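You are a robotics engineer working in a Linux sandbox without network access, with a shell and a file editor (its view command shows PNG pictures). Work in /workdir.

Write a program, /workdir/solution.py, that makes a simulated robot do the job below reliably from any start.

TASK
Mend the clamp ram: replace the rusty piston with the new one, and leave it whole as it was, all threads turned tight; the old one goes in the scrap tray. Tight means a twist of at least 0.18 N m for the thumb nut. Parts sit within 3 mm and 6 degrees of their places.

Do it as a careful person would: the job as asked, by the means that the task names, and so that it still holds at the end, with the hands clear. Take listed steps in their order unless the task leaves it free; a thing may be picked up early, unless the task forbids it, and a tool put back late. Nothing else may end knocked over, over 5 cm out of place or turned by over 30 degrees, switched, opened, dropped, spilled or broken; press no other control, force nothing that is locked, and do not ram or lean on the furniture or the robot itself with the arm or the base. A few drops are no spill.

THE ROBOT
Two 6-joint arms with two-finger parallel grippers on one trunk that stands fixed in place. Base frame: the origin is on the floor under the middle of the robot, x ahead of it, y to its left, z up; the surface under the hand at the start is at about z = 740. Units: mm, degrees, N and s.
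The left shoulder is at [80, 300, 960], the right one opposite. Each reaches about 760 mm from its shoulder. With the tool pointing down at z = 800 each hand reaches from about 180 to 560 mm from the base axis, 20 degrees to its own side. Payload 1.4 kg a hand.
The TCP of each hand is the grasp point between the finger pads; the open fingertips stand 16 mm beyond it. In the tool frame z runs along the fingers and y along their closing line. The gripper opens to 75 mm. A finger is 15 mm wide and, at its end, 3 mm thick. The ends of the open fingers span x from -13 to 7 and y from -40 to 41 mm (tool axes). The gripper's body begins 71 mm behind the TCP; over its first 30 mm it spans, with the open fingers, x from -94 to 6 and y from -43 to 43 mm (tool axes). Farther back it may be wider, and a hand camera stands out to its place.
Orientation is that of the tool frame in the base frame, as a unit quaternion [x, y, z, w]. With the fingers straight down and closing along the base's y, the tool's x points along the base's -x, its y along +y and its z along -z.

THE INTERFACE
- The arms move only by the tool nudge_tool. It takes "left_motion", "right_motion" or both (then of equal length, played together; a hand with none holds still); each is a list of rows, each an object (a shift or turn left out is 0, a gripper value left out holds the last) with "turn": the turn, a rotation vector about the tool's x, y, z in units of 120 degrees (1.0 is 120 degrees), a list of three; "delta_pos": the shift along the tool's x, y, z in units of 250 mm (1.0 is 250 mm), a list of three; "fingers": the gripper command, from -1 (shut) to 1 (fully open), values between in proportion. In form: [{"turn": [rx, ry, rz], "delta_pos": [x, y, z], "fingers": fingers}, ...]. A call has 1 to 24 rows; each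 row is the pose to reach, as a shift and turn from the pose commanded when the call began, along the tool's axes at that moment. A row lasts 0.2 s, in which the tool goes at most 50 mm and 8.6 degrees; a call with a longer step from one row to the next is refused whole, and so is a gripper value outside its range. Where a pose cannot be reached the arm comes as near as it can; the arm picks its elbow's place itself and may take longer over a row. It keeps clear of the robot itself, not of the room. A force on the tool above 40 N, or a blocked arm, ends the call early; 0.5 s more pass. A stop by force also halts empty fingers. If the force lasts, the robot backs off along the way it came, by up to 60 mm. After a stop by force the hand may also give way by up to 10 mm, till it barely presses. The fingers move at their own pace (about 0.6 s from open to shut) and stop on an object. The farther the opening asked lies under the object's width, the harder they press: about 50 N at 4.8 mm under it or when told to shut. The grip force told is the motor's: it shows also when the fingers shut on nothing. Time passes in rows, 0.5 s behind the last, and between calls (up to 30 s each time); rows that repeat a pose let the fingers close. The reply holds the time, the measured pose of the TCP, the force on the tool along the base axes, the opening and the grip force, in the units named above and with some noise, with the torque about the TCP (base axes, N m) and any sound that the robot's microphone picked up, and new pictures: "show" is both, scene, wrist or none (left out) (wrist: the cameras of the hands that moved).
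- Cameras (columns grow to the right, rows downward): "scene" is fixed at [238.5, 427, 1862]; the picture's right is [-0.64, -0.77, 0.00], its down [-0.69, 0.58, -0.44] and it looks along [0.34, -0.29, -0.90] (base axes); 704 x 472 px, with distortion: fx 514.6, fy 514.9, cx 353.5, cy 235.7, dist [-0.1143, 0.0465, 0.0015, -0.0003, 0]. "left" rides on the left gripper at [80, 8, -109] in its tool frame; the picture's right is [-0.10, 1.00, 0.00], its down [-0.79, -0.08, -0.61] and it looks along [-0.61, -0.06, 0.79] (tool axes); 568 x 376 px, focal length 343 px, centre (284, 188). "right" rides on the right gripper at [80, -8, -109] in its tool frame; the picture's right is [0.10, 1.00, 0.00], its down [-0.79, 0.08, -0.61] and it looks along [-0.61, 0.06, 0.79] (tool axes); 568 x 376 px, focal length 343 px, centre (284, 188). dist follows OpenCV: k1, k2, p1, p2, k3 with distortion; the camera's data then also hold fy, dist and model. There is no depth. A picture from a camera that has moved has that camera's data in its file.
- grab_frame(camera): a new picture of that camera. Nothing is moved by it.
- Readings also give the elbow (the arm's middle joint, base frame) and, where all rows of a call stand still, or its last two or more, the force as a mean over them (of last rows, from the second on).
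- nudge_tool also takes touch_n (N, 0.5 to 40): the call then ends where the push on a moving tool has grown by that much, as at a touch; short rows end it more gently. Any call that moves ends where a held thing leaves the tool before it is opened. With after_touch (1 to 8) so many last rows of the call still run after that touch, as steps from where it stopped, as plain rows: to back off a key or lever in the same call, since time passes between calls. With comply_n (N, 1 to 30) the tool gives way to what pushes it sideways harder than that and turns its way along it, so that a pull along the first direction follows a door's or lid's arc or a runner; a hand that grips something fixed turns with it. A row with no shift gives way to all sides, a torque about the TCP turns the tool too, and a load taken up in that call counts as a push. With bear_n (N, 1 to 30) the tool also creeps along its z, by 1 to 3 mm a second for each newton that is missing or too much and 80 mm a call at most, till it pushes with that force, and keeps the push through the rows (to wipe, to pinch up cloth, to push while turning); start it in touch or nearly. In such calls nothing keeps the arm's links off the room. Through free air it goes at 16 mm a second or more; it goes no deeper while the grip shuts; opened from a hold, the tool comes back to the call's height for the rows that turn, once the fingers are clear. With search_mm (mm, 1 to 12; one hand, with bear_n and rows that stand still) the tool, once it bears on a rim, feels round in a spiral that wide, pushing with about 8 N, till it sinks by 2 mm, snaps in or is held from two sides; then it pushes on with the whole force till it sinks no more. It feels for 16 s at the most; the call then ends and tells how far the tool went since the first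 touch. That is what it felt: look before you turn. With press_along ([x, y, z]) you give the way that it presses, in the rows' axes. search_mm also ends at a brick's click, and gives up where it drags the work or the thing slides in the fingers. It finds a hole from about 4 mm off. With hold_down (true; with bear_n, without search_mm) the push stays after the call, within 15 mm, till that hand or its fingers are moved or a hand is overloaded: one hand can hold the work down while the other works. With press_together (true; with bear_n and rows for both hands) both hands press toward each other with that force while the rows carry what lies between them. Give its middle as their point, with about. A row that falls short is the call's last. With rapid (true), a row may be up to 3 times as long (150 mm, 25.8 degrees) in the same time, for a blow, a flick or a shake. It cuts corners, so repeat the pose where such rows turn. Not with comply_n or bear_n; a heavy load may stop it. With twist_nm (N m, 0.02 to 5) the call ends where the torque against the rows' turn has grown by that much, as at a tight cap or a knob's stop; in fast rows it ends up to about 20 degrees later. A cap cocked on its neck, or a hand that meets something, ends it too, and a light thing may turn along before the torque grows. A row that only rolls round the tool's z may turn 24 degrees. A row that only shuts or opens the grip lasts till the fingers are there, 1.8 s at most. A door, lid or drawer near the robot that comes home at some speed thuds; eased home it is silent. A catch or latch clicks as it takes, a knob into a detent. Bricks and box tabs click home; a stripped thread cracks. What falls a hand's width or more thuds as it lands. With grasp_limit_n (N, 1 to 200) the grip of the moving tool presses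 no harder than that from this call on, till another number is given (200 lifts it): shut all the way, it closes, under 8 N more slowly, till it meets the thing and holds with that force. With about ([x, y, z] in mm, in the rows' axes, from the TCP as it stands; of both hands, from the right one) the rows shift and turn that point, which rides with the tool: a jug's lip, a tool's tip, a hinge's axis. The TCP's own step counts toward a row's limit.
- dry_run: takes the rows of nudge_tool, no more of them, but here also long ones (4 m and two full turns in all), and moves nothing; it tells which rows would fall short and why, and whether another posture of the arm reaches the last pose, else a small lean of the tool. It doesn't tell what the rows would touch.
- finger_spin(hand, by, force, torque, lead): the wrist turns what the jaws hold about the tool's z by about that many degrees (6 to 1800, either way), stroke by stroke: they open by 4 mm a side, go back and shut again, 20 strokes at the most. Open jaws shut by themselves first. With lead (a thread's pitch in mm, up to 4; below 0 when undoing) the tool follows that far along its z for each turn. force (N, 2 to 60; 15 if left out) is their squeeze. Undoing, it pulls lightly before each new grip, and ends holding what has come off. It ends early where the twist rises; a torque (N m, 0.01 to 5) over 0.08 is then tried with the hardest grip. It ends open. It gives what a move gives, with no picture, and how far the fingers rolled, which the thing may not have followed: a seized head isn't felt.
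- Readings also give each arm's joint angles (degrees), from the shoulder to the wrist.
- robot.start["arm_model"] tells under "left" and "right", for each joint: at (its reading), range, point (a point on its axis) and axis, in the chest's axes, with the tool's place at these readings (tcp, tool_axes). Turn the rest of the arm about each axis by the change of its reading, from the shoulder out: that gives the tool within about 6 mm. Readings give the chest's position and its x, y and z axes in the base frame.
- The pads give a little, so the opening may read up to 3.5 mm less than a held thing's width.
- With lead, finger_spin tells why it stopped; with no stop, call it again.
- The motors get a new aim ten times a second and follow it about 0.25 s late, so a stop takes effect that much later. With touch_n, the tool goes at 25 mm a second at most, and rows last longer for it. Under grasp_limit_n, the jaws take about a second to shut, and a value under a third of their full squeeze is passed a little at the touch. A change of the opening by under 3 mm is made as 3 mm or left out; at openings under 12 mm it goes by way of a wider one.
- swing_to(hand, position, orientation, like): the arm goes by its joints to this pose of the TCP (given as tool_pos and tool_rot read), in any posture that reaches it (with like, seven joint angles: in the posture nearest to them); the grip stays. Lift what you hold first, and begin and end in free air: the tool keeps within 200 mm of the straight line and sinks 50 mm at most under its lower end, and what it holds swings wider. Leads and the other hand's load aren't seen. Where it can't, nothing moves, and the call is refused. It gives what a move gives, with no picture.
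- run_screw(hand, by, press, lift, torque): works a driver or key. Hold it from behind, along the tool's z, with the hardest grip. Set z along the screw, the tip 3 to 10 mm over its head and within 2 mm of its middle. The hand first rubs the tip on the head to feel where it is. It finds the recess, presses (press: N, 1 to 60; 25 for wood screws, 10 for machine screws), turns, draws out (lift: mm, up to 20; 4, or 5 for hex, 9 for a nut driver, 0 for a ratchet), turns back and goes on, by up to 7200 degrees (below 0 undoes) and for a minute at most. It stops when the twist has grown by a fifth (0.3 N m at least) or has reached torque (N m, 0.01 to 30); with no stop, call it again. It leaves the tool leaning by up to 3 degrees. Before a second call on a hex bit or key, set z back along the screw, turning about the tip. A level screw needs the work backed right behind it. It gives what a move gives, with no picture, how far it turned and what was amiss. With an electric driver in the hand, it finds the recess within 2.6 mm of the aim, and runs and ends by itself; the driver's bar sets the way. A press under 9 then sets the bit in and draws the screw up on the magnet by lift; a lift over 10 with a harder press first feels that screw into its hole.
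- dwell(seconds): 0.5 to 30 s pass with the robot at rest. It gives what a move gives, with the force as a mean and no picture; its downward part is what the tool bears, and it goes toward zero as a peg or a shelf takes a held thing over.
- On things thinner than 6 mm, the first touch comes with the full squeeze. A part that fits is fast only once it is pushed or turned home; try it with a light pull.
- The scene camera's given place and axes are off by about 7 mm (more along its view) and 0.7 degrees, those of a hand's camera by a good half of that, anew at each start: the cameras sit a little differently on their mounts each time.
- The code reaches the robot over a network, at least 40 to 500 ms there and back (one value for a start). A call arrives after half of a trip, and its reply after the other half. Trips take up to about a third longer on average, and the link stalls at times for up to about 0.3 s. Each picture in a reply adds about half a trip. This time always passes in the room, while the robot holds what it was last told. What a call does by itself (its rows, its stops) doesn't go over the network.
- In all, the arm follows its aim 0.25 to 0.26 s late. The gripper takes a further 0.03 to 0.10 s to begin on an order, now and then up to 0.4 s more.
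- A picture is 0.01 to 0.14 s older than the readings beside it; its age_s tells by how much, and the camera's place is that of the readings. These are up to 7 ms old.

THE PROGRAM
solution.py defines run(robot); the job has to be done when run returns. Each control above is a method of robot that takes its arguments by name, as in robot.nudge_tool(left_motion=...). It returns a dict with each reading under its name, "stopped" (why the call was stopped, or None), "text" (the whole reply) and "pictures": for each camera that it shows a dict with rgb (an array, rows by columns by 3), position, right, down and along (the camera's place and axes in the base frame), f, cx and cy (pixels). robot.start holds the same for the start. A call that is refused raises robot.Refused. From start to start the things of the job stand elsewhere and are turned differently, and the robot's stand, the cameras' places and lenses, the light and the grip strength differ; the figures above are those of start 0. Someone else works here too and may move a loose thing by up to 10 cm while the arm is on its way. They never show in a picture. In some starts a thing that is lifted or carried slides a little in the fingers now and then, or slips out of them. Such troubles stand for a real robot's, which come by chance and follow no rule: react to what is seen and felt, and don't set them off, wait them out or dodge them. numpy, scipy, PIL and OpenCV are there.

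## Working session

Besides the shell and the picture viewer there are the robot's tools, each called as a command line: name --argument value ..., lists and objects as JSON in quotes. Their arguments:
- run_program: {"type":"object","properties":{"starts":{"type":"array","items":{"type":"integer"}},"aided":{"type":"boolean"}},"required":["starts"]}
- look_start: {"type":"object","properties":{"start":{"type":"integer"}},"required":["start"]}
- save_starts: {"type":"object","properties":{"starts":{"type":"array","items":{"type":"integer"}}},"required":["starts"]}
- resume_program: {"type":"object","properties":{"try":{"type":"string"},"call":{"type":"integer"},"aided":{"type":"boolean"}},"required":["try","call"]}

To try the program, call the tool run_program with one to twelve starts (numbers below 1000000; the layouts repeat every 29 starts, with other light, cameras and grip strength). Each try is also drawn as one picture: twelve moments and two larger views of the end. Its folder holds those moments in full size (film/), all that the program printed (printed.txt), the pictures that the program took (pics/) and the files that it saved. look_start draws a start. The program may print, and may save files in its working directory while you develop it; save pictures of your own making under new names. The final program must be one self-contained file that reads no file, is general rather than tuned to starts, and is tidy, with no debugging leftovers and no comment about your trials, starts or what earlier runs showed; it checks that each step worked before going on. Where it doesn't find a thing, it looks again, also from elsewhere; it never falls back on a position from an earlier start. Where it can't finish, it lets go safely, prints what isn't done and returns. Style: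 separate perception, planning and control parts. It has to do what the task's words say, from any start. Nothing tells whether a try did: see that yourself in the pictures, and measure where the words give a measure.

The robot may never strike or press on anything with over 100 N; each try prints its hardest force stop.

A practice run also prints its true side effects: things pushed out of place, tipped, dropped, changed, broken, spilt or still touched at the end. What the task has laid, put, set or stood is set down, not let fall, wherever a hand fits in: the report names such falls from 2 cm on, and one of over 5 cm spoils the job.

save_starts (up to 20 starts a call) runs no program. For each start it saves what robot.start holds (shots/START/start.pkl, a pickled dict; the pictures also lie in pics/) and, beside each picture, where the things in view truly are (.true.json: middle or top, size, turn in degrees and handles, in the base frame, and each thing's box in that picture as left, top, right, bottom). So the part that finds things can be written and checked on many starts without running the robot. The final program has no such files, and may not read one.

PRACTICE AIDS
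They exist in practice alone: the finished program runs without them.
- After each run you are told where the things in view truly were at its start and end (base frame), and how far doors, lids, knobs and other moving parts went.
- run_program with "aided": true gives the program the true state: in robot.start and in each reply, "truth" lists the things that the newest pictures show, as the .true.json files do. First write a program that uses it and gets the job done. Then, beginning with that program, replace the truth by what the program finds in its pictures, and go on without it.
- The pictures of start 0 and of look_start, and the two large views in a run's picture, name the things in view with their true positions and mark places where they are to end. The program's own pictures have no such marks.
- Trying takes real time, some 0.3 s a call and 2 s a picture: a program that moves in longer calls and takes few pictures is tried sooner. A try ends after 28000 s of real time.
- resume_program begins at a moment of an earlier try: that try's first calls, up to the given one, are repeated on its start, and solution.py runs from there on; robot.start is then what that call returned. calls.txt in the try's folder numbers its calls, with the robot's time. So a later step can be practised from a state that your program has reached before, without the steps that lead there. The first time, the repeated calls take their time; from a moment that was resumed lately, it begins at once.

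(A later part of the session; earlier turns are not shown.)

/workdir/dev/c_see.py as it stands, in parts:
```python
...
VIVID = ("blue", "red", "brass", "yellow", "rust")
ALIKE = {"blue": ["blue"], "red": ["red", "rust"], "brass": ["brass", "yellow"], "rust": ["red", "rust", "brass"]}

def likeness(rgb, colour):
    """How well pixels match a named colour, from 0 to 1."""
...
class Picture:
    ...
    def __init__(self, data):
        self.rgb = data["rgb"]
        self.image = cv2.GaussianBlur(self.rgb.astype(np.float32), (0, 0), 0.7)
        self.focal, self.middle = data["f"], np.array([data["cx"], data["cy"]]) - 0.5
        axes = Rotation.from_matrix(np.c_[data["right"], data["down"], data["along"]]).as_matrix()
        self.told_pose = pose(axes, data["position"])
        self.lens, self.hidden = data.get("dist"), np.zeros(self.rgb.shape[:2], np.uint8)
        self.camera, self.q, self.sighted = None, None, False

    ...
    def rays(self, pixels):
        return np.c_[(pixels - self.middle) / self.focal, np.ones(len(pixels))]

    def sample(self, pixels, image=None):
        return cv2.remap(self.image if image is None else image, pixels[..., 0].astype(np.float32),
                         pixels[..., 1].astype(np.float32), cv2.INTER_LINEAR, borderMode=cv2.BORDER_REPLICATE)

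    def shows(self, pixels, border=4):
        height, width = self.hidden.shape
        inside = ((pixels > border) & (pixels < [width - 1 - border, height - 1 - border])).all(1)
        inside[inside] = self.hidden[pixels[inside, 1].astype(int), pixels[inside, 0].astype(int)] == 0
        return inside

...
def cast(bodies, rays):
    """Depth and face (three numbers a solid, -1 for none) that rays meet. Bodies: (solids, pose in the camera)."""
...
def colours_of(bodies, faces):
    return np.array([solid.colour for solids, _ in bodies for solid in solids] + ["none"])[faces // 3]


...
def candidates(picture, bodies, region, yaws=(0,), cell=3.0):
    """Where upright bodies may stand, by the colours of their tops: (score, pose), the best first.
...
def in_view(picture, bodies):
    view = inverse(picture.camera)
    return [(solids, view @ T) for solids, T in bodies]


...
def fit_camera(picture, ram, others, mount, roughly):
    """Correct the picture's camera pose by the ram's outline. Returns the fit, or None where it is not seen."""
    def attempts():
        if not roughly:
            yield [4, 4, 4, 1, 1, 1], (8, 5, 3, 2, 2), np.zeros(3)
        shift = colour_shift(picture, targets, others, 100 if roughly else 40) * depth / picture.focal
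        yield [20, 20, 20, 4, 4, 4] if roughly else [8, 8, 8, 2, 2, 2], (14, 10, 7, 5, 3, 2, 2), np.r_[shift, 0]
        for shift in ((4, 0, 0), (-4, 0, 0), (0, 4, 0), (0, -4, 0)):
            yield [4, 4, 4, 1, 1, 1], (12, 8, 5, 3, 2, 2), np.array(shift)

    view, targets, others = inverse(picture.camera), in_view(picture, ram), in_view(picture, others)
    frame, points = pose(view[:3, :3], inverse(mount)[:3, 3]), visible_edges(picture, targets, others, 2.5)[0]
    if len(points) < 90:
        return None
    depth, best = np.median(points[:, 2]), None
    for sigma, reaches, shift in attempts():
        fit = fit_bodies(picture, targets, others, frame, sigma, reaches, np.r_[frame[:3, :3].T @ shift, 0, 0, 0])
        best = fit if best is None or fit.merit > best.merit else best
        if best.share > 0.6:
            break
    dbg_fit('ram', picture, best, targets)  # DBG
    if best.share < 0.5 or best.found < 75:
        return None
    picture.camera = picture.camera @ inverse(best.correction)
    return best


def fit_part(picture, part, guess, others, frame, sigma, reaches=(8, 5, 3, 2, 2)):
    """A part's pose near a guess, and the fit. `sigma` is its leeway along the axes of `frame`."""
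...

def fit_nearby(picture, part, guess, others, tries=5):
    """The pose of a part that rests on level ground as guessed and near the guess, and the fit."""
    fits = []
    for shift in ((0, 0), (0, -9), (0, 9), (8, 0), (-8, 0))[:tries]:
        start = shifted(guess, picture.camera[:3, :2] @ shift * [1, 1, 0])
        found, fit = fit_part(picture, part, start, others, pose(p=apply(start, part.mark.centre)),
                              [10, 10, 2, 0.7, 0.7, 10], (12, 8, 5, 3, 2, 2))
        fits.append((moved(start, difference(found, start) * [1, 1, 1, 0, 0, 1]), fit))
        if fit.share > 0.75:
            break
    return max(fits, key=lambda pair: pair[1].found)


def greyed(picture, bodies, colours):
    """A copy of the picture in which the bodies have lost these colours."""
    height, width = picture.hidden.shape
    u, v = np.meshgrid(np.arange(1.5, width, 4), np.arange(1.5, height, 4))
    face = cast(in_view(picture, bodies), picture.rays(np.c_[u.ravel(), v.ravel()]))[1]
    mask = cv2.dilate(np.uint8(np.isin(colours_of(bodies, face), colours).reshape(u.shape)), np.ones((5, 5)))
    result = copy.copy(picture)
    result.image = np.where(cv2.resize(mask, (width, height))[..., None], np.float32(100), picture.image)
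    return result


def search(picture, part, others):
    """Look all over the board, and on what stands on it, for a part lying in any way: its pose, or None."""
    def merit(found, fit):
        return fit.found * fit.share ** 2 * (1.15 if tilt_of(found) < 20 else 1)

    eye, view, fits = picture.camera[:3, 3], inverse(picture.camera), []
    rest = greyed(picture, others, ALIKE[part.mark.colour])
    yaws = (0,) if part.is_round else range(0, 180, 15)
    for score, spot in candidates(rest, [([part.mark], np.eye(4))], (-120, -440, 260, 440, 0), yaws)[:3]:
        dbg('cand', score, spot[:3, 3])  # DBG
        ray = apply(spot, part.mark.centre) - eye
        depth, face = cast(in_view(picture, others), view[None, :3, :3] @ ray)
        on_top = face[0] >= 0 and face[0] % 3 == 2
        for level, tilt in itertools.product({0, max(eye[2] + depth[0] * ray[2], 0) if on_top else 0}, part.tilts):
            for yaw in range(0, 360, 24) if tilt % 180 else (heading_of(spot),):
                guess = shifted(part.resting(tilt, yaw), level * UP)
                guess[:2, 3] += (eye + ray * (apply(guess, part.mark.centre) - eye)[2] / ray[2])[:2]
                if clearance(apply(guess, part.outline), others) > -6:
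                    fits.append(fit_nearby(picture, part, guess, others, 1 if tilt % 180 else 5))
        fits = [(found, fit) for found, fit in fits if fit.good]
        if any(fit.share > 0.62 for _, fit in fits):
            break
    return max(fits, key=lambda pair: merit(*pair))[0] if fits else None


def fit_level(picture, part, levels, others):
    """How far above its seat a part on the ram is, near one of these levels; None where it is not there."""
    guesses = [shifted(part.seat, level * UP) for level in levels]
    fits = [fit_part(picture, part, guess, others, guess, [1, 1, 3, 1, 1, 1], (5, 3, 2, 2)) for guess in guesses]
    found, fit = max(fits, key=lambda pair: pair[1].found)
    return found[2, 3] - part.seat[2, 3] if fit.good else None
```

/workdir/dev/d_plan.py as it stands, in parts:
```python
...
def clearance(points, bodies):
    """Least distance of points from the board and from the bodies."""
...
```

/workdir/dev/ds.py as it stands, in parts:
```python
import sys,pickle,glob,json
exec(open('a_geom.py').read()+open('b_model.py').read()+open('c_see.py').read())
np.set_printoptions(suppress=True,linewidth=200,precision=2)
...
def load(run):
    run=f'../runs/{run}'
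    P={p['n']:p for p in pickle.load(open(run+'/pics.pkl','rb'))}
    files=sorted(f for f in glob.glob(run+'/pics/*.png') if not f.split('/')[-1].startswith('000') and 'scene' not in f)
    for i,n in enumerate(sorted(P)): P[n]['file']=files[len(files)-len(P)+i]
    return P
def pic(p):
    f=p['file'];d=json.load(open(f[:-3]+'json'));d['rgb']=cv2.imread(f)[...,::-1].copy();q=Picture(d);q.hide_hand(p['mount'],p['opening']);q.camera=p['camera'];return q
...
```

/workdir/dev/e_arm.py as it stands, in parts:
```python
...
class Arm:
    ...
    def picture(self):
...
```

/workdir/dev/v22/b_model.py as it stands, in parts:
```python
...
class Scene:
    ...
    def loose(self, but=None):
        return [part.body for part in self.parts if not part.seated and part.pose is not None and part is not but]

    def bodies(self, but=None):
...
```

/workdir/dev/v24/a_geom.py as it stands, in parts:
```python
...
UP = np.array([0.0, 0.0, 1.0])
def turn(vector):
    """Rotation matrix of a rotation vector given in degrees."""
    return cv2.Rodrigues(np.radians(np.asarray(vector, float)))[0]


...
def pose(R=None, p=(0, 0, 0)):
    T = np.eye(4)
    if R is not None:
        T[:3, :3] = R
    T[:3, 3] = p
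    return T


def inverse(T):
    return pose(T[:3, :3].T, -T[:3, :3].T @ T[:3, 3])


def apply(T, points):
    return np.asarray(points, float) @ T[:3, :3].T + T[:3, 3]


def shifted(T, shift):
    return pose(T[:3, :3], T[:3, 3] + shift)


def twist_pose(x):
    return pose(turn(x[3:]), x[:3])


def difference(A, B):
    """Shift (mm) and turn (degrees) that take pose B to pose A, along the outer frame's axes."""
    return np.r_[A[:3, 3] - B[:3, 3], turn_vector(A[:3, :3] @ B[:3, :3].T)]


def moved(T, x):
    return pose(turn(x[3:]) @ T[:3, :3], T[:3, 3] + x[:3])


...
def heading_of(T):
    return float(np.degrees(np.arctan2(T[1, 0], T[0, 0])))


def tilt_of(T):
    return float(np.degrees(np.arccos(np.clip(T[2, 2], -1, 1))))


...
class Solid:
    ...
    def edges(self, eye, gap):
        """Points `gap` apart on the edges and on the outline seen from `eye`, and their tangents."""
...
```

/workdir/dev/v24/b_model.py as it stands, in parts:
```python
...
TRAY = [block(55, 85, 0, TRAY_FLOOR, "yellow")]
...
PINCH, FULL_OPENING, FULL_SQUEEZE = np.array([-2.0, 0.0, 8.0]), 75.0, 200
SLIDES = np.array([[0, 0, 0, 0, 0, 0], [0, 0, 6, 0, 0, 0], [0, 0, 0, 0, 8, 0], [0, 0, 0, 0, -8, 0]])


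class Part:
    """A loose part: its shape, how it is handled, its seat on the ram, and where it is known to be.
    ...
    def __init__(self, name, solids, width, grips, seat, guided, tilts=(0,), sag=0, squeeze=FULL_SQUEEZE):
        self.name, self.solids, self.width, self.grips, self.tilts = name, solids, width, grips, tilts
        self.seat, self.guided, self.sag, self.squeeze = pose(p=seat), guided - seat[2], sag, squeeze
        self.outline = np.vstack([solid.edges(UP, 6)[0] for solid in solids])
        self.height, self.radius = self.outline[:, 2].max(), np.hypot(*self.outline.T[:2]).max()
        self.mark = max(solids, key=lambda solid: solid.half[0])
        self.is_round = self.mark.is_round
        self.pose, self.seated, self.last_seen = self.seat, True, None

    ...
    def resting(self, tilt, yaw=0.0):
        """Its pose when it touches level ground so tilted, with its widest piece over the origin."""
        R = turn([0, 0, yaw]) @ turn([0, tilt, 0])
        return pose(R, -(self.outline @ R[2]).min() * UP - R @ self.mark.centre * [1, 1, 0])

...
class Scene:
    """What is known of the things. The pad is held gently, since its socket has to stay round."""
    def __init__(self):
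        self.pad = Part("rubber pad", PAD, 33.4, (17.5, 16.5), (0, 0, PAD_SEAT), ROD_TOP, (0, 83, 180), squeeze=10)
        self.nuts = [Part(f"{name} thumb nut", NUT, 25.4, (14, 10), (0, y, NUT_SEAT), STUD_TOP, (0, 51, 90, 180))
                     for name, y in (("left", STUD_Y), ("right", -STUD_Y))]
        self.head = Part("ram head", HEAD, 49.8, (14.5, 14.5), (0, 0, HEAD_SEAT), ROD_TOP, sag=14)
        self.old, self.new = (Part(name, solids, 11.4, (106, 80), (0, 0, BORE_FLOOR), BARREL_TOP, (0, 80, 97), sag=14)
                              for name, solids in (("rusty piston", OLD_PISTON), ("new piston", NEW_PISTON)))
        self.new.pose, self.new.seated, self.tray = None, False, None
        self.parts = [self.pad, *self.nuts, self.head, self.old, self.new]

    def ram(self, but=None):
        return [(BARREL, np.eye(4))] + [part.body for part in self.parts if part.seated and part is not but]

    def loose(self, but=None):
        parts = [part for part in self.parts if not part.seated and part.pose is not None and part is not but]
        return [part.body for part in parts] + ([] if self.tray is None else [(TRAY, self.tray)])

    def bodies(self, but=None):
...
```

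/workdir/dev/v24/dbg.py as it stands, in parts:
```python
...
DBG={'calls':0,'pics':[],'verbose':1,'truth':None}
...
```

View /tmp/a.png

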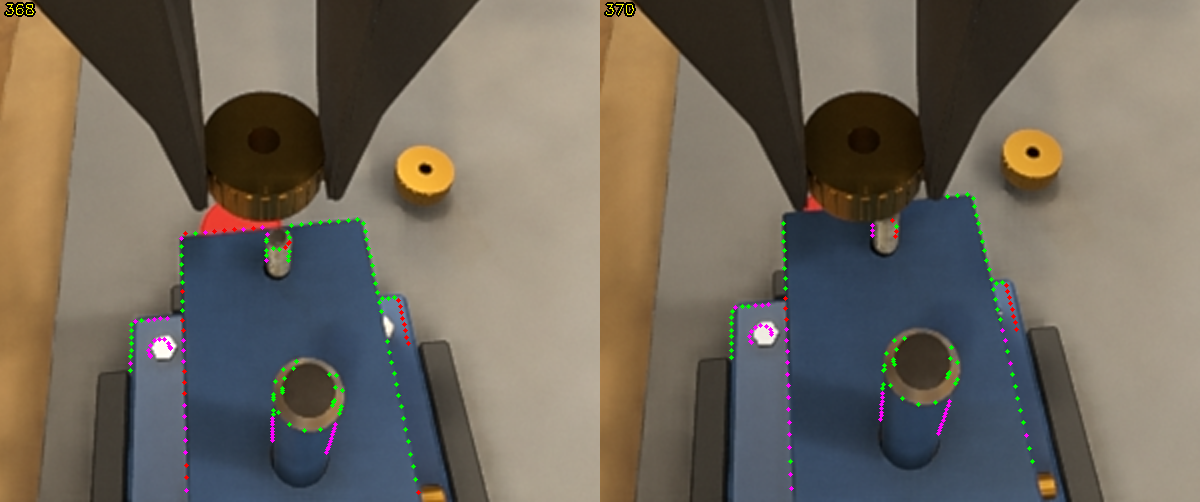

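```bash
cd /workdir/dev; python3 - <<'EOF'
def rep(a,b,cnt=1):
    global s
    assert s.count(a)>=1,a
    s=s.replace(a,b)
s=open('c_see.py').read()
rep('if best.share < 0.5 or best.found < 75:','if best.share < 0.43 or best.found < 55:')
rep('''ALIKE = {"blue": ["blue"], "red": ["red", "rust"], "brass": ["brass", "yellow"], "rust": ["red", "rust", "brass"]}''',
'''ALIKE = {"blue": ["blue"], "red": ["red", "rust"], "rust": ["red", "rust", "brass"],
         "brass": ["brass", "yellow"], "yellow": ["brass"]}''')
rep('self.camera, self.q, self.sighted = None, None, False','self.camera, self.q, self.sighted = None, None, 0')
a=s.index('def fit_nearby('); b=s.index('def greyed(')
s=s[:a]+'''def fit_nearby(picture, part, guess, others, tries=5):
    """The pose of a part that rests on level ground as guessed and near the guess, and the fit."""
    def fit_from(start):
        frame = pose(p=apply(start, part.mark.centre))
        found, fit = fit_part(picture, part, start, others, frame, [10, 10, 2, 0.7, 0.7, 10], (12, 8, 5, 3, 2, 2))
        fits.append((moved(start, difference(found, start) * [1, 1, 1, 0, 0, 1]), fit))
        return max(fits, key=lambda pair: pair[1].merit)

    fits = []
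    for shift in ((0, 0), (0, -9), (0, 9), (8, 0), (-8, 0))[:tries]:
        best = fit_from(shifted(guess, picture.camera[:3, :2] @ shift * [1, 1, 0]))
        if best[1].share > 0.75:
            return best
    if tries > 1 and 20 < tilt_of(guess) < 160:
        pivot = pose(p=apply(best[0], part.mark.centre))
        for start in [pivot @ pose(turn([0, 0, yaw])) @ inverse(pivot) @ best[0] for yaw in (-9, -4, 4, 9)]:
            best = fit_from(start)
    return best


def colour_match(picture, part, T, others):
    """How well the picture has the part's colour where the part, so placed, would show it; 0 if it is hidden."""
    bodies = in_view(picture, [(part.solids, T)] + others)
    outline = picture.pixels(apply(bodies[0][1], part.mark.edges(UP, 6)[0]))
    pixels = np.linspace(outline.min(0), outline.max(0), 24).T
    pixels = np.dstack(np.meshgrid(*pixels)).reshape(-1, 2)
    face = cast(bodies, picture.rays(pixels))[1]
    keep = picture.shows(pixels) & (face < 3 * len(part.solids)) & (colours_of(bodies, face) == part.mark.colour)
    return likeness(picture.sample(pixels[keep][None]), part.mark.colour).mean() if keep.sum() > 20 else 0.0


'''+s[b:]
a=s.index('def search(')
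s=s[:a]+'''def search(picture, part, others):
    """Look all over the board, and on what stands on it, for a part lying in any way: its pose, or None."""
    eye, view, options = picture.camera[:3, 3], inverse(picture.camera), []
    rest = greyed(picture, others, ALIKE[part.mark.colour])
    yaws = (0,) if part.is_round else range(0, 180, 15)
    for score, spot in candidates(rest, [([part.mark], np.eye(4))], (-130, -460, 280, 460, 0), yaws)[:3]:
        dbg('cand', score, spot[:3, 3])  # DBG
        ray = apply(spot, part.mark.centre) - eye
        depth, face = cast(in_view(picture, others), view[None, :3, :3] @ ray)
        on_top = face[0] >= 0 and face[0] % 3 == 2
        for level, tilt in itertools.product({0, max(eye[2] + depth[0] * ray[2], 0) if on_top else 0}, part.tilts):
            fits = []
            for yaw in range(0, 360, 24) if tilt % 180 else (heading_of(spot),):
                guess = shifted(part.resting(tilt, yaw), level * UP)
                guess[:2, 3] += (eye + ray * (apply(guess, part.mark.centre) - eye)[2] / ray[2])[:2]
                if clearance(apply(guess, part.outline), others) > -6:
                    fits.append(fit_nearby(picture, part, guess, others, 1))
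            for guess, _ in sorted(fits, key=lambda pair: -pair[1].merit)[:2]:
                found, fit = fit_nearby(picture, part, guess, others)
                match = colour_match(rest, part, found, others)
                dbg('   option', tilt, level, found[:3, 3], heading_of(found), fit.share, fit.found, match)  # DBG
                if fit.good and fit.found > part.least_seen and match > 0.35:
                    options.append((fit.merit * match * (1 if tilt else 1.15), fit.share, found))
            if part.height > 100 and any(share > 0.72 for _, share, _ in options):
                break
        if any(share > 0.62 for _, share, _ in options):
            break
    return max(options, key=lambda option: option[0])[2] if options else None


def fit_level(picture, part, levels, others):
    """How far above its seat a part on the ram is, near one of these levels; None where it is not there."""
    guesses = [shifted(part.seat, level * UP) for level in levels]
    fits = [fit_part(picture, part, guess, others, guess, [1, 1, 3, 1, 1, 1], (5, 3, 2, 2)) for guess in guesses]
    found, fit = max(fits, key=lambda pair: pair[1].merit)
    return max(found[2, 3] - part.seat[2, 3], 0) if fit.good else None


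def fit_held(picture, part, tool, hold, doubt, others):
    """A held part's pose as its own hand's camera shows it, and the fit. It may have slid or swung in the fingers."""
    frame = tool @ pose(p=PINCH)
    best = fit_part(picture, part, tool @ hold, others, frame, doubt + np.diag([0.5, 0.3, 0.5, 0.2, 0.4, 0.2]) ** 2)
    for slides, enough in ((((0, 0), (6, 0), (0, 8), (0, -8)), 0.62), (SLIDES, 0.5)):
        for shift, swing in slides if best[1].share < enough else ():
            guess = frame @ twist_pose([0, 0, shift, 0, swing, 0]) @ inverse(frame) @ tool @ hold
            other = fit_part(picture, part, guess, others, frame, [4, 0.7, 4, 1, 6, 1], (12, 8, 5, 3, 2, 2))
            best = other if other[1].merit > 1.25 * best[1].merit + 2 else best
    return best


def fit_watched(picture, part, guess, others):
    """A held part's pose as a camera shows it from the side, or None. Its distance is left as guessed."""
    frame = pose(picture.camera[:3, :3], guess[:3, 3])
    fits = [fit_part(picture, part, shifted(guess, height * UP), others, frame, [2.5, 3, 0.3, 0.2, 0.2, 0.8])
            for height in (0, -4, 4)]
    found, fit = max(fits, key=lambda pair: pair[1].merit)
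    return found if fit.share > 0.55 and fit.found > 50 else None


'''
rep('''def fit_held(''','''SLIDES = [(shift, swing) for shift in (0, 8) for swing in (-48, -32, -16, 0, 16, 32, 48)]


def fit_held(''')
open('c_see.py','w').write(s)

s=open('b_model.py').read()
rep('''SLIDES = np.array([[0, 0, 0, 0, 0, 0], [0, 0, 6, 0, 0, 0], [0, 0, 0, 0, 8, 0], [0, 0, 0, 0, -8, 0]])
''','')
rep('''        self.is_round = self.mark.is_round
''','''        self.is_round, self.least_seen = self.mark.is_round, min(0.4 * len(self.outline), 80)
''')
rep('''        self.new.pose, self.new.seated, self.tray = None, False, None
        self.parts = [self.pad, *self.nuts, self.head, self.old, self.new]
''','''        self.tray = Part("scrap tray", TRAY, 110, (), (0, 0, 0), 0)
        self.parts = [self.pad, *self.nuts, self.head, self.old, self.new, self.tray]
        self.bad_spots = []
        for part in (self.new, self.tray):
            part.pose, part.seated = None, False
''')
rep('''        parts = [part for part in self.parts if not part.seated and part.pose is not None and part is not but]
        return [part.body for part in parts] + ([] if self.tray is None else [(TRAY, self.tray)])
''','''        return [part.body for part in self.parts if not part.seated and part.pose is not None and part is not but]
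''')
open('b_model.py','w').write(s)
EOF
cat > s7.py <<'EOF'
# offline test of search on pictures with truth
exec(open('ds.py').read()+'\n'+open('d_plan.py').read())
import os,time
V=len(sys.argv)>4
def dbg(*a):
    if V: print(*[round(float(x),2) if isinstance(x,(float,np.floating)) else x for x in a])
def dbg_fit(*a): pass
run,name=sys.argv[1:3];P=load(run)
for n in map(int,sys.argv[3].split(',')):
    p=P[n];q=pic(p);S=Scene();part=[x for x in S.parts if x.name==name][0]
    f=[f for f in p['fits'] if f[0]=='ram'];ram=S.ram()
    if f:
        B=bodies(f[-1]);ram=[(s,inverse(B[0][1])@T) for s,T in B]
        if f[-1][2]>.45 and f[-1][3]>80: q.camera=inverse(B[0][1])
    t=time.time();r=search(q,part,ram)
    c=[np.array(t['centre'])*[1,1,0]+752*UP for t in p['truth'] if t['name']=='ram barrel']
    T=[(np.array(t['centre'])-c[0],t['yaw'],t['tilt']) for t in p['truth'] if t['name'] in name] if c else ''
    print(run,n,None if r is None else (apply(r,[0,0,part.height/2]),round(heading_of(r)),round(tilt_of(r))),T,round(time.time()-t,1))
EOF
grep -E "^\[[0-9]+\] +fit new piston" ../runs/023_start7/printed.txt | cut -d']' -f1 | uniq -c | awk '{printf "%s:%s ",$2,$1}'; echo; grep -E "^\[[0-9]+\] +fit ram .*" ../runs/024_start34/printed.txt | sed -n 1,12p | cut -c1-30 | tr '\n' ';'
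```

```text
[20:89 [81:1 [83:1 [85:1 [90:1 [96:29 [159:5 [161:5 [164:59 [166:5 [169:59 [171:5 [173:5 [176:29 [178:5 [181:56 [183:120 [185:5 [188:71 [190:5 [192:5 [195:5 [198:1 [201:5 [210:28 
[5]   fit ram 0.83 611 [0.34 0;[7]   fit ram 0.74 391 [0.25 0;[9]   fit ram 0.72 539 [0.33 0;[12]   fit ram 0.72 457 [0.45 ;[14]   fit ram 0.65 423 [0.43 ;[16]   fit ram 0.75 354 [0.25 ;[20]   fit ram 0.76 390 [0.65 ;[22]   fit ram 0.72 282 [0.68 ;[24]   fit ram 0.7 298 [0.17 0;[26]   fit ram 0.69 292 [0.13 ;[31]   fit ram 0.72 276 [0.17 ;[33]   fit ram 0.72 146 [0.31 ;
```

```bash
cd /workdir/dev; python3 s7.py 023_start7 "new piston" 20,96,159,161,164,169,176,181,183,188,210 2>&1 | cut -c1-200; python3 s7.py 024_start34 "scrap tray" 5,7,9,183 2>&1 | cut -c1-200
```

```text
023_start7 20 (array([ 12.83, 209.83,  61.91]), 0, 0) [(array([ 10., 210.,  64.]), 91.0, 0)] 0.9
023_start7 96 (array([-34.87, 131.44,  13.5 ]), 53, 97) [(array([-32., 131.,  14.]), 141.0, 97)] 22.2
023_start7 159 (array([-33.06, 130.53,  12.97]), 52, 97) [(array([-32., 131.,  14.]), 141.0, 97)] 11.8
023_start7 161 None [(array([-32., 131.,  14.]), 141.0, 97)] 16.5
023_start7 164 (array([-39.02, 135.08,  12.12]), 53, 97) [(array([-32., 131.,  14.]), 141.0, 97)] 11.8
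023_start7 169 (array([-34.69, 131.15,  13.4 ]), 53, 97) [(array([-32., 131.,  14.]), 141.0, 97)] 22.5
023_start7 176 (array([-39.65, 135.25,  13.08]), 53, 97) [(array([-32., 131.,  14.]), 141.0, 97)] 12.0
023_start7 181 (array([-31.52, 128.98,  15.  ]), 56, 97) [(array([-32., 131.,  14.]), 141.0, 97)] 34.6
023_start7 183 (array([-33.32, 131.45,  12.62]), 53, 97) [(array([-32., 131.,  14.]), 141.0, 97)] 11.1
023_start7 188 (array([-30.73, 128.63,  13.69]), 56, 97) [(array([-32., 131.,  14.]), 141.0, 97)] 34.6
023_start7 210 (array([ -7.03, 148.16,  61.08]), 0, 0) [(array([-10., 149.,  64.]), -159.0, 0)] 0.5
024_start34 5 None [(array([  50., -300.,   15.]), -90.0, 0)] 0.2
024_start34 7 None [(array([  50., -300.,   15.]), -90.0, 0)] 0.2
024_start34 9 None [(array([  50., -300.,   15.]), -90.0, 0)] 0.2
024_start34 183 None [(array([  51., -299.,   15.]), -90.0, 0)] 2.3
```

```bash
cd /workdir/dev; wc -l *.py; cat mk.sh; cat a_geom.py b_model.py
```

```text
   160 a_geom.py
   114 b_model.py
    14 ba.py
    64 ba1.py
    16 ba2.py
    31 ba3.py
    38 base.py
   421 c_see.py
    16 crop.py
   342 d_plan.py
    51 dbg.py
    14 ds.py
    22 e1.py
    28 e2.py
    17 e3.py
   208 e_arm.py
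   565 f_job.py
    65 fing.py
    54 geo1.py
    27 k1.py
    29 k2.py
    12 k3.py
    16 k4.py
    42 kin.py
    10 lg.py
    15 mont.py
   325 old_c_see.py
   112 old_e_arm.py
   262 old_f_job.py
    31 ov.py
    21 reach.py
    20 s1.py
    52 s2.py
    14 s3.py
    25 s4.py
     7 s5.py
    17 s6.py
    18 s7.py
    14 t1.py
    17 t10.py
    12 t11.py
    13 t2.py
    25 t3.py
    10 t4.py
    12 t5.py
    11 t6.py
    16 t7.py
    25 t8.py
    16 t9.py
   110 trk.py
     4 x0.py
     2 x1.py
    14 x2.py
    28 x3.py
    44 x4.py
    19 x5.py
  3687 total
cat a_geom.py b_model.py c_see.py d_plan.py e_arm.py f_job.py dbg.py "$@" > ../solution.py
"""Mend the clamp ram: strip it, swap the rusty piston for the new one, and build it up again.

All places are kept in the ram's own frame (origin under its middle, on the board; y along its head).
The hand cameras fit solid models to their pictures, which both finds the parts and calibrates the arms.
"""
import copy
import functools
import itertools

import cv2
import numpy as np
from scipy.spatial.distance import cdist
from scipy.spatial.transform import Rotation

# ======================================================================================================
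# Geometry
# ======================================================================================================

UP = np.array([0.0, 0.0, 1.0])


def turn(vector):
    """Rotation matrix of a rotation vector given in degrees."""
    return cv2.Rodrigues(np.radians(np.asarray(vector, float)))[0]


def turn_vector(R):
    return np.degrees(Rotation.from_matrix(R).as_rotvec())


def pose(R=None, p=(0, 0, 0)):
    T = np.eye(4)
    if R is not None:
        T[:3, :3] = R
    T[:3, 3] = p
    return T


def inverse(T):
    return pose(T[:3, :3].T, -T[:3, :3].T @ T[:3, 3])


def apply(T, points):
    return np.asarray(points, float) @ T[:3, :3].T + T[:3, 3]


def shifted(T, shift):
    return pose(T[:3, :3], T[:3, 3] + shift)


def twist_pose(x):
    return pose(turn(x[3:]), x[:3])


def difference(A, B):
    """Shift (mm) and turn (degrees) that take pose B to pose A, along the outer frame's axes."""
    return np.r_[A[:3, 3] - B[:3, 3], turn_vector(A[:3, :3] @ B[:3, :3].T)]


def moved(T, x):
    return pose(turn(x[3:]) @ T[:3, :3], T[:3, 3] + x[:3])


def length(v):
    return float(np.linalg.norm(v))


def wrap(angle, period=360.0):
    return (angle + period / 2) % period - period / 2


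def heading_of(T):
    return float(np.degrees(np.arctan2(T[1, 0], T[0, 0])))


def tilt_of(T):
    return float(np.degrees(np.arccos(np.clip(T[2, 2], -1, 1))))


def nearest_axes(T, axes, is_round):
    """The axes of a part's pose, turned about their z as its shape allows to be nearest to `axes`."""
    R = T[:3, :3].T @ axes
    spin = np.degrees(np.arctan2(R[1, 0] - R[0, 1], R[0, 0] + R[1, 1]))
    return T[:3, :3] @ turn([0, 0, spin if is_round else 180 * round(spin / 180)])


def hand_axes(heading, lean=0.0):
    """Fingers down with the camera behind them, facing `heading`, tips swung forward by `lean`."""
    return turn([0, 0, heading]) @ turn([0, -lean, 0]) @ np.diag([-1.0, 1.0, -1.0])


def ramp(x, low, high):
    return np.clip((x - low) / (high - low), 0, 1)


class Solid:
    """An upright box or cylinder of one colour. The edges of a `blind` solid are not looked for."""

    def __init__(self, is_round, centre, half, heights, colour, blind=False):
        self.is_round, self.colour, self.blind = is_round, colour, blind
        self.centre = np.array([centre[0], centre[1], sum(heights) / 2])
        self.half = np.array([half[0], half[1], (heights[1] - heights[0]) / 2])

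    def distance(self, points):
        d = np.abs(points - self.centre) - self.half
        if self.is_round:
            d = np.c_[np.linalg.norm(points[:, :2] - self.centre[:2], axis=1) - self.half[0], d[:, 2]]
        return np.linalg.norm(np.maximum(d, 0), axis=1) + np.minimum(d.max(1), 0)

    def entry(self, origin, rays):
        """Depth (infinite at a miss) and face number where each ray enters the solid."""
        o = origin - self.centre
        with np.errstate(all="ignore"):
            a, b = (-self.half - o) / rays, (self.half - o) / rays
            near, far = np.minimum(a, b), np.maximum(a, b)
            if self.is_round:
                square, mixed = (rays[:, :2] ** 2).sum(1), rays[:, :2] @ o[:2]
                root = np.sqrt(mixed ** 2 - square * (o[:2] @ o[:2] - self.half[0] ** 2))
                near[:, :2], far[:, :2] = ((-mixed - root) / square)[:, None], ((root - mixed) / square)[:, None]
            depth = near.max(1)
            return np.where((depth < far.min(1)) & (depth > 0), depth, np.inf), near.argmax(1)

    def edges(self, eye, gap):
        """Points `gap` apart on the edges and on the outline seen from `eye`, and their tangents."""
        points, tangents, lines = [], [], []
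        if self.is_round:
            radius = self.half[0]
            t = np.linspace(0, 2 * np.pi, max(12, int(2 * np.pi * radius / gap)), endpoint=False)
            for z in (-self.half[2], self.half[2])[self.colour == "hole":]:
                points.append(np.c_[radius * np.cos(t), radius * np.sin(t), np.full(len(t), z)])
                tangents.append(np.c_[-np.sin(t), np.cos(t), 0 * t])
            e = eye[:2] - self.centre[:2]
            if length(e) > radius:
                for side in (-1, 1):
                    a = np.arctan2(e[1], e[0]) + side * np.arccos(radius / length(e))
                    lines.append((radius * np.array([np.cos(a), np.sin(a), 0]), 2))
        else:
            for axis in range(3):
                for signs in ((0, 1, 1), (0, 1, -1), (0, -1, 1), (0, -1, -1)):
                    lines.append((np.roll(signs, axis) * self.half, axis))
        for middle, axis in lines:
            count = max(2, int(2 * self.half[axis] / gap))
            t = (2 * (np.arange(count) + 0.5) / count - 1) * self.half[axis]
            points.append(middle + np.outer(t, np.eye(3)[axis]))
            tangents.append(np.tile(np.eye(3)[axis], (count, 1)))
        return np.vstack(points) + self.centre, np.vstack(tangents)


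def block(half_x, half_y, bottom, top, colour, at=(0, 0), blind=False):
    return Solid(False, at, (half_x, half_y), (bottom, top), colour, blind)


def drum(radius, bottom, top, colour, at=(0, 0), blind=False):
    return Solid(True, at, (radius, radius), (bottom, top), colour, blind)


def hole(radius, level, at=(0, 0)):
    return drum(radius, level - 0.02, level + 0.02, "hole", at)


# ======================================================================================================
# What the things are like (mm; each from its own foot)
# ======================================================================================================

STUD_Y, STUD_TOP, BARREL_TOP, BORE_FLOOR = 45.0, 127.0, 96.0, 30.0
HEAD_SPIGOT, HEAD_HEIGHT, NUT_HEIGHT, PAD_HEIGHT, PISTON_HEIGHT = 6.0, 20.8, 17.7, 25.0, 128.0
HEAD_SEAT = BARREL_TOP - HEAD_SPIGOT
NUT_SEAT = HEAD_SEAT + HEAD_HEIGHT
ROD_TOP = BORE_FLOOR + PISTON_HEIGHT
PAD_SEAT = 144.3

BARREL = [block(53.3, 73.3, 0, 14.8, "blue"), block(26.7, 57.1, 14.8, 27.5, "blue"),
          drum(23.75, 27.5, BARREL_TOP, "steel"), block(10, 4, 16, 26, "brass", (36, 0), blind=True)]
for _s in (-1, 1):
    BARREL += [drum(2.85, 27.5, STUD_TOP, "steel", (0, _s * STUD_Y)),
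               drum(4, 14.8, 18, "steel", (42.1, _s * 60)), drum(4, 14.8, 18, "steel", (-42.1, _s * 60)),
               block(6.5, 54.5, 0, 11.8, "dark", (_s * 61.5, 0), blind=True),
               block(39.5, 6.5, 0, 11.8, "dark", (0, _s * 81.5), blind=True)]
BARREL += [hole(20.95, BARREL_TOP)]
HEAD = [block(24.93, 57.4, HEAD_SPIGOT, HEAD_HEIGHT, "blue"), drum(19, 0, HEAD_SPIGOT, "blue", blind=True),
        hole(6.45, HEAD_HEIGHT), hole(3.4, HEAD_HEIGHT, (0, STUD_Y)), hole(3.4, HEAD_HEIGHT, (0, -STUD_Y))]
NUT = [drum(7.2, 0, 6.9, "brass"), drum(12.77, 6.9, NUT_HEIGHT, "brass"), hole(3.25, NUT_HEIGHT)]
PAD = [drum(14.75, 0, 16.4, "red"), drum(16.85, 16.4, 23.1, "red"), drum(14.5, 23.1, PAD_HEIGHT, "red", blind=True)]
OLD_PISTON, NEW_PISTON = ([drum(19, 0, 20.5, colour), drum(5.9, 20.5, 125.7, colour),
                           drum(4.45, 125.7, PISTON_HEIGHT, colour)] for colour in ("rust", "steel"))
NEW_PISTON += [drum(19.02, 3.7, 16.3, "rust")]
TRAY_FLOOR, TRAY_SHAPE = 4.0, block(55, 85, 0, 30, "yellow")
TRAY = [block(55, 85, 0, TRAY_FLOOR, "yellow")]
for _s in (-1, 1):
    TRAY += [block(2, 85, 0, 30, "yellow", (_s * 53, 0)), block(55, 2, 0, 30, "yellow", (0, _s * 83))]
BOARD_LEVEL, BOARD = 752.0, block(160, 410, -12, 0, "grey", (70, 0))
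PITCH, THREAD_LENGTH = 1.0, 6.0

# The hand cameras in the tool frame, and one finger's outline from its root to its tip and back.
MOUNT = {hand: pose(Rotation.from_matrix([[-0.0975 * side, -0.787, -0.6092], [0.9952, -0.077 * side, -0.0597 * side],
                                          [0, -0.6121, 0.7908]]).as_matrix(), (80, 7.8 * side, -109.1))
         for hand, side in (("left", 1), ("right", -1))}
FINGER = np.array([[6, 23.49, -49], [6, 20.71, -42], [6, 16.49, -32], [6, 11.42, -20], [6, 7.36, -10], [6, 5.64, 0],
                   [6, 4.19, 8], [6, 2.74, 16], [6, -0.03, 16], [-4.78, -0.03, 16], [-12.74, 0.07, 8],
                   [-19.68, 0.17, 0], [-29.04, 0.9, -10], [-38.03, 1.5, -20], [-46.8, 2.07, -30]])
PINCH, FULL_OPENING, FULL_SQUEEZE = np.array([-2.0, 0.0, 8.0]), 75.0, 200


class Part:
    """A loose part: its shape, how it is handled, its seat on the ram, and where it is known to be.

    It is gripped `grips[0]` above its foot, or `grips[1]` if it has fallen over, to one of the `tilts`.
    Up to `guided` above its seat it is still on its rod or in its bore. Its weight draws the arm down by up to `sag`.
    """

    def __init__(self, name, solids, width, grips, seat, guided, tilts=(0,), sag=0, squeeze=FULL_SQUEEZE):
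        self.name, self.solids, self.width, self.grips, self.tilts = name, solids, width, grips, tilts
        self.seat, self.guided, self.sag, self.squeeze = pose(p=seat), guided - seat[2], sag, squeeze
        self.outline = np.vstack([solid.edges(UP, 6)[0] for solid in solids])
        self.height, self.radius = self.outline[:, 2].max(), np.hypot(*self.outline.T[:2]).max()
        self.mark = max(solids, key=lambda solid: solid.half[0])
        self.is_round, self.least_seen = self.mark.is_round, min(0.4 * len(self.outline), 80)
        self.pose, self.seated, self.last_seen = self.seat, True, None

    @property
    def body(self):
        return self.solids, self.pose

    @property
    def level(self):
        return self.pose[2, 3] - self.seat[2, 3]

    @property
    def top(self):
        return apply(self.pose, self.outline)[:, 2].max()

    @property
    def upright(self):
        return tilt_of(self.pose) < 20

    def resting(self, tilt, yaw=0.0):
        """Its pose when it touches level ground so tilted, with its widest piece over the origin."""
        R = turn([0, 0, yaw]) @ turn([0, tilt, 0])
        return pose(R, -(self.outline @ R[2]).min() * UP - R @ self.mark.centre * [1, 1, 0])

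    def lose(self):
        self.last_seen, self.pose, self.seated = self.pose[:3, 3], None, False

    def sit(self, level=0.0):
        """Take it that the part is on the ram, so far above its seat."""
        self.pose, self.seated = shifted(self.seat, level * UP), True


class Scene:
    """What is known of the things. The pad is held gently, since its socket has to stay round."""

    def __init__(self):
        self.pad = Part("rubber pad", PAD, 33.4, (17.5, 16.5), (0, 0, PAD_SEAT), ROD_TOP, (0, 83, 180), squeeze=10)
        self.nuts = [Part(f"{name} thumb nut", NUT, 25.4, (14, 10), (0, y, NUT_SEAT), STUD_TOP, (0, 51, 90, 180))
                     for name, y in (("left", STUD_Y), ("right", -STUD_Y))]
        self.head = Part("ram head", HEAD, 49.8, (14.5, 14.5), (0, 0, HEAD_SEAT), ROD_TOP, sag=14)
        self.old, self.new = (Part(name, solids, 11.4, (106, 80), (0, 0, BORE_FLOOR), BARREL_TOP, (0, 80, 97), sag=14)
                              for name, solids in (("rusty piston", OLD_PISTON), ("new piston", NEW_PISTON)))
        self.tray = Part("scrap tray", TRAY, 110, (), (0, 0, 0), 0)
        self.parts = [self.pad, *self.nuts, self.head, self.old, self.new, self.tray]
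        self.bad_spots = []
        for part in (self.new, self.tray):
            part.pose, part.seated = None, False

    def ram(self, but=None):
        return [(BARREL, np.eye(4))] + [part.body for part in self.parts if part.seated and part is not but]

    def loose(self, but=None):
        return [part.body for part in self.parts if not part.seated and part.pose is not None and part is not but]

    def bodies(self, but=None):
        return self.ram(but) + self.loose(but)
```

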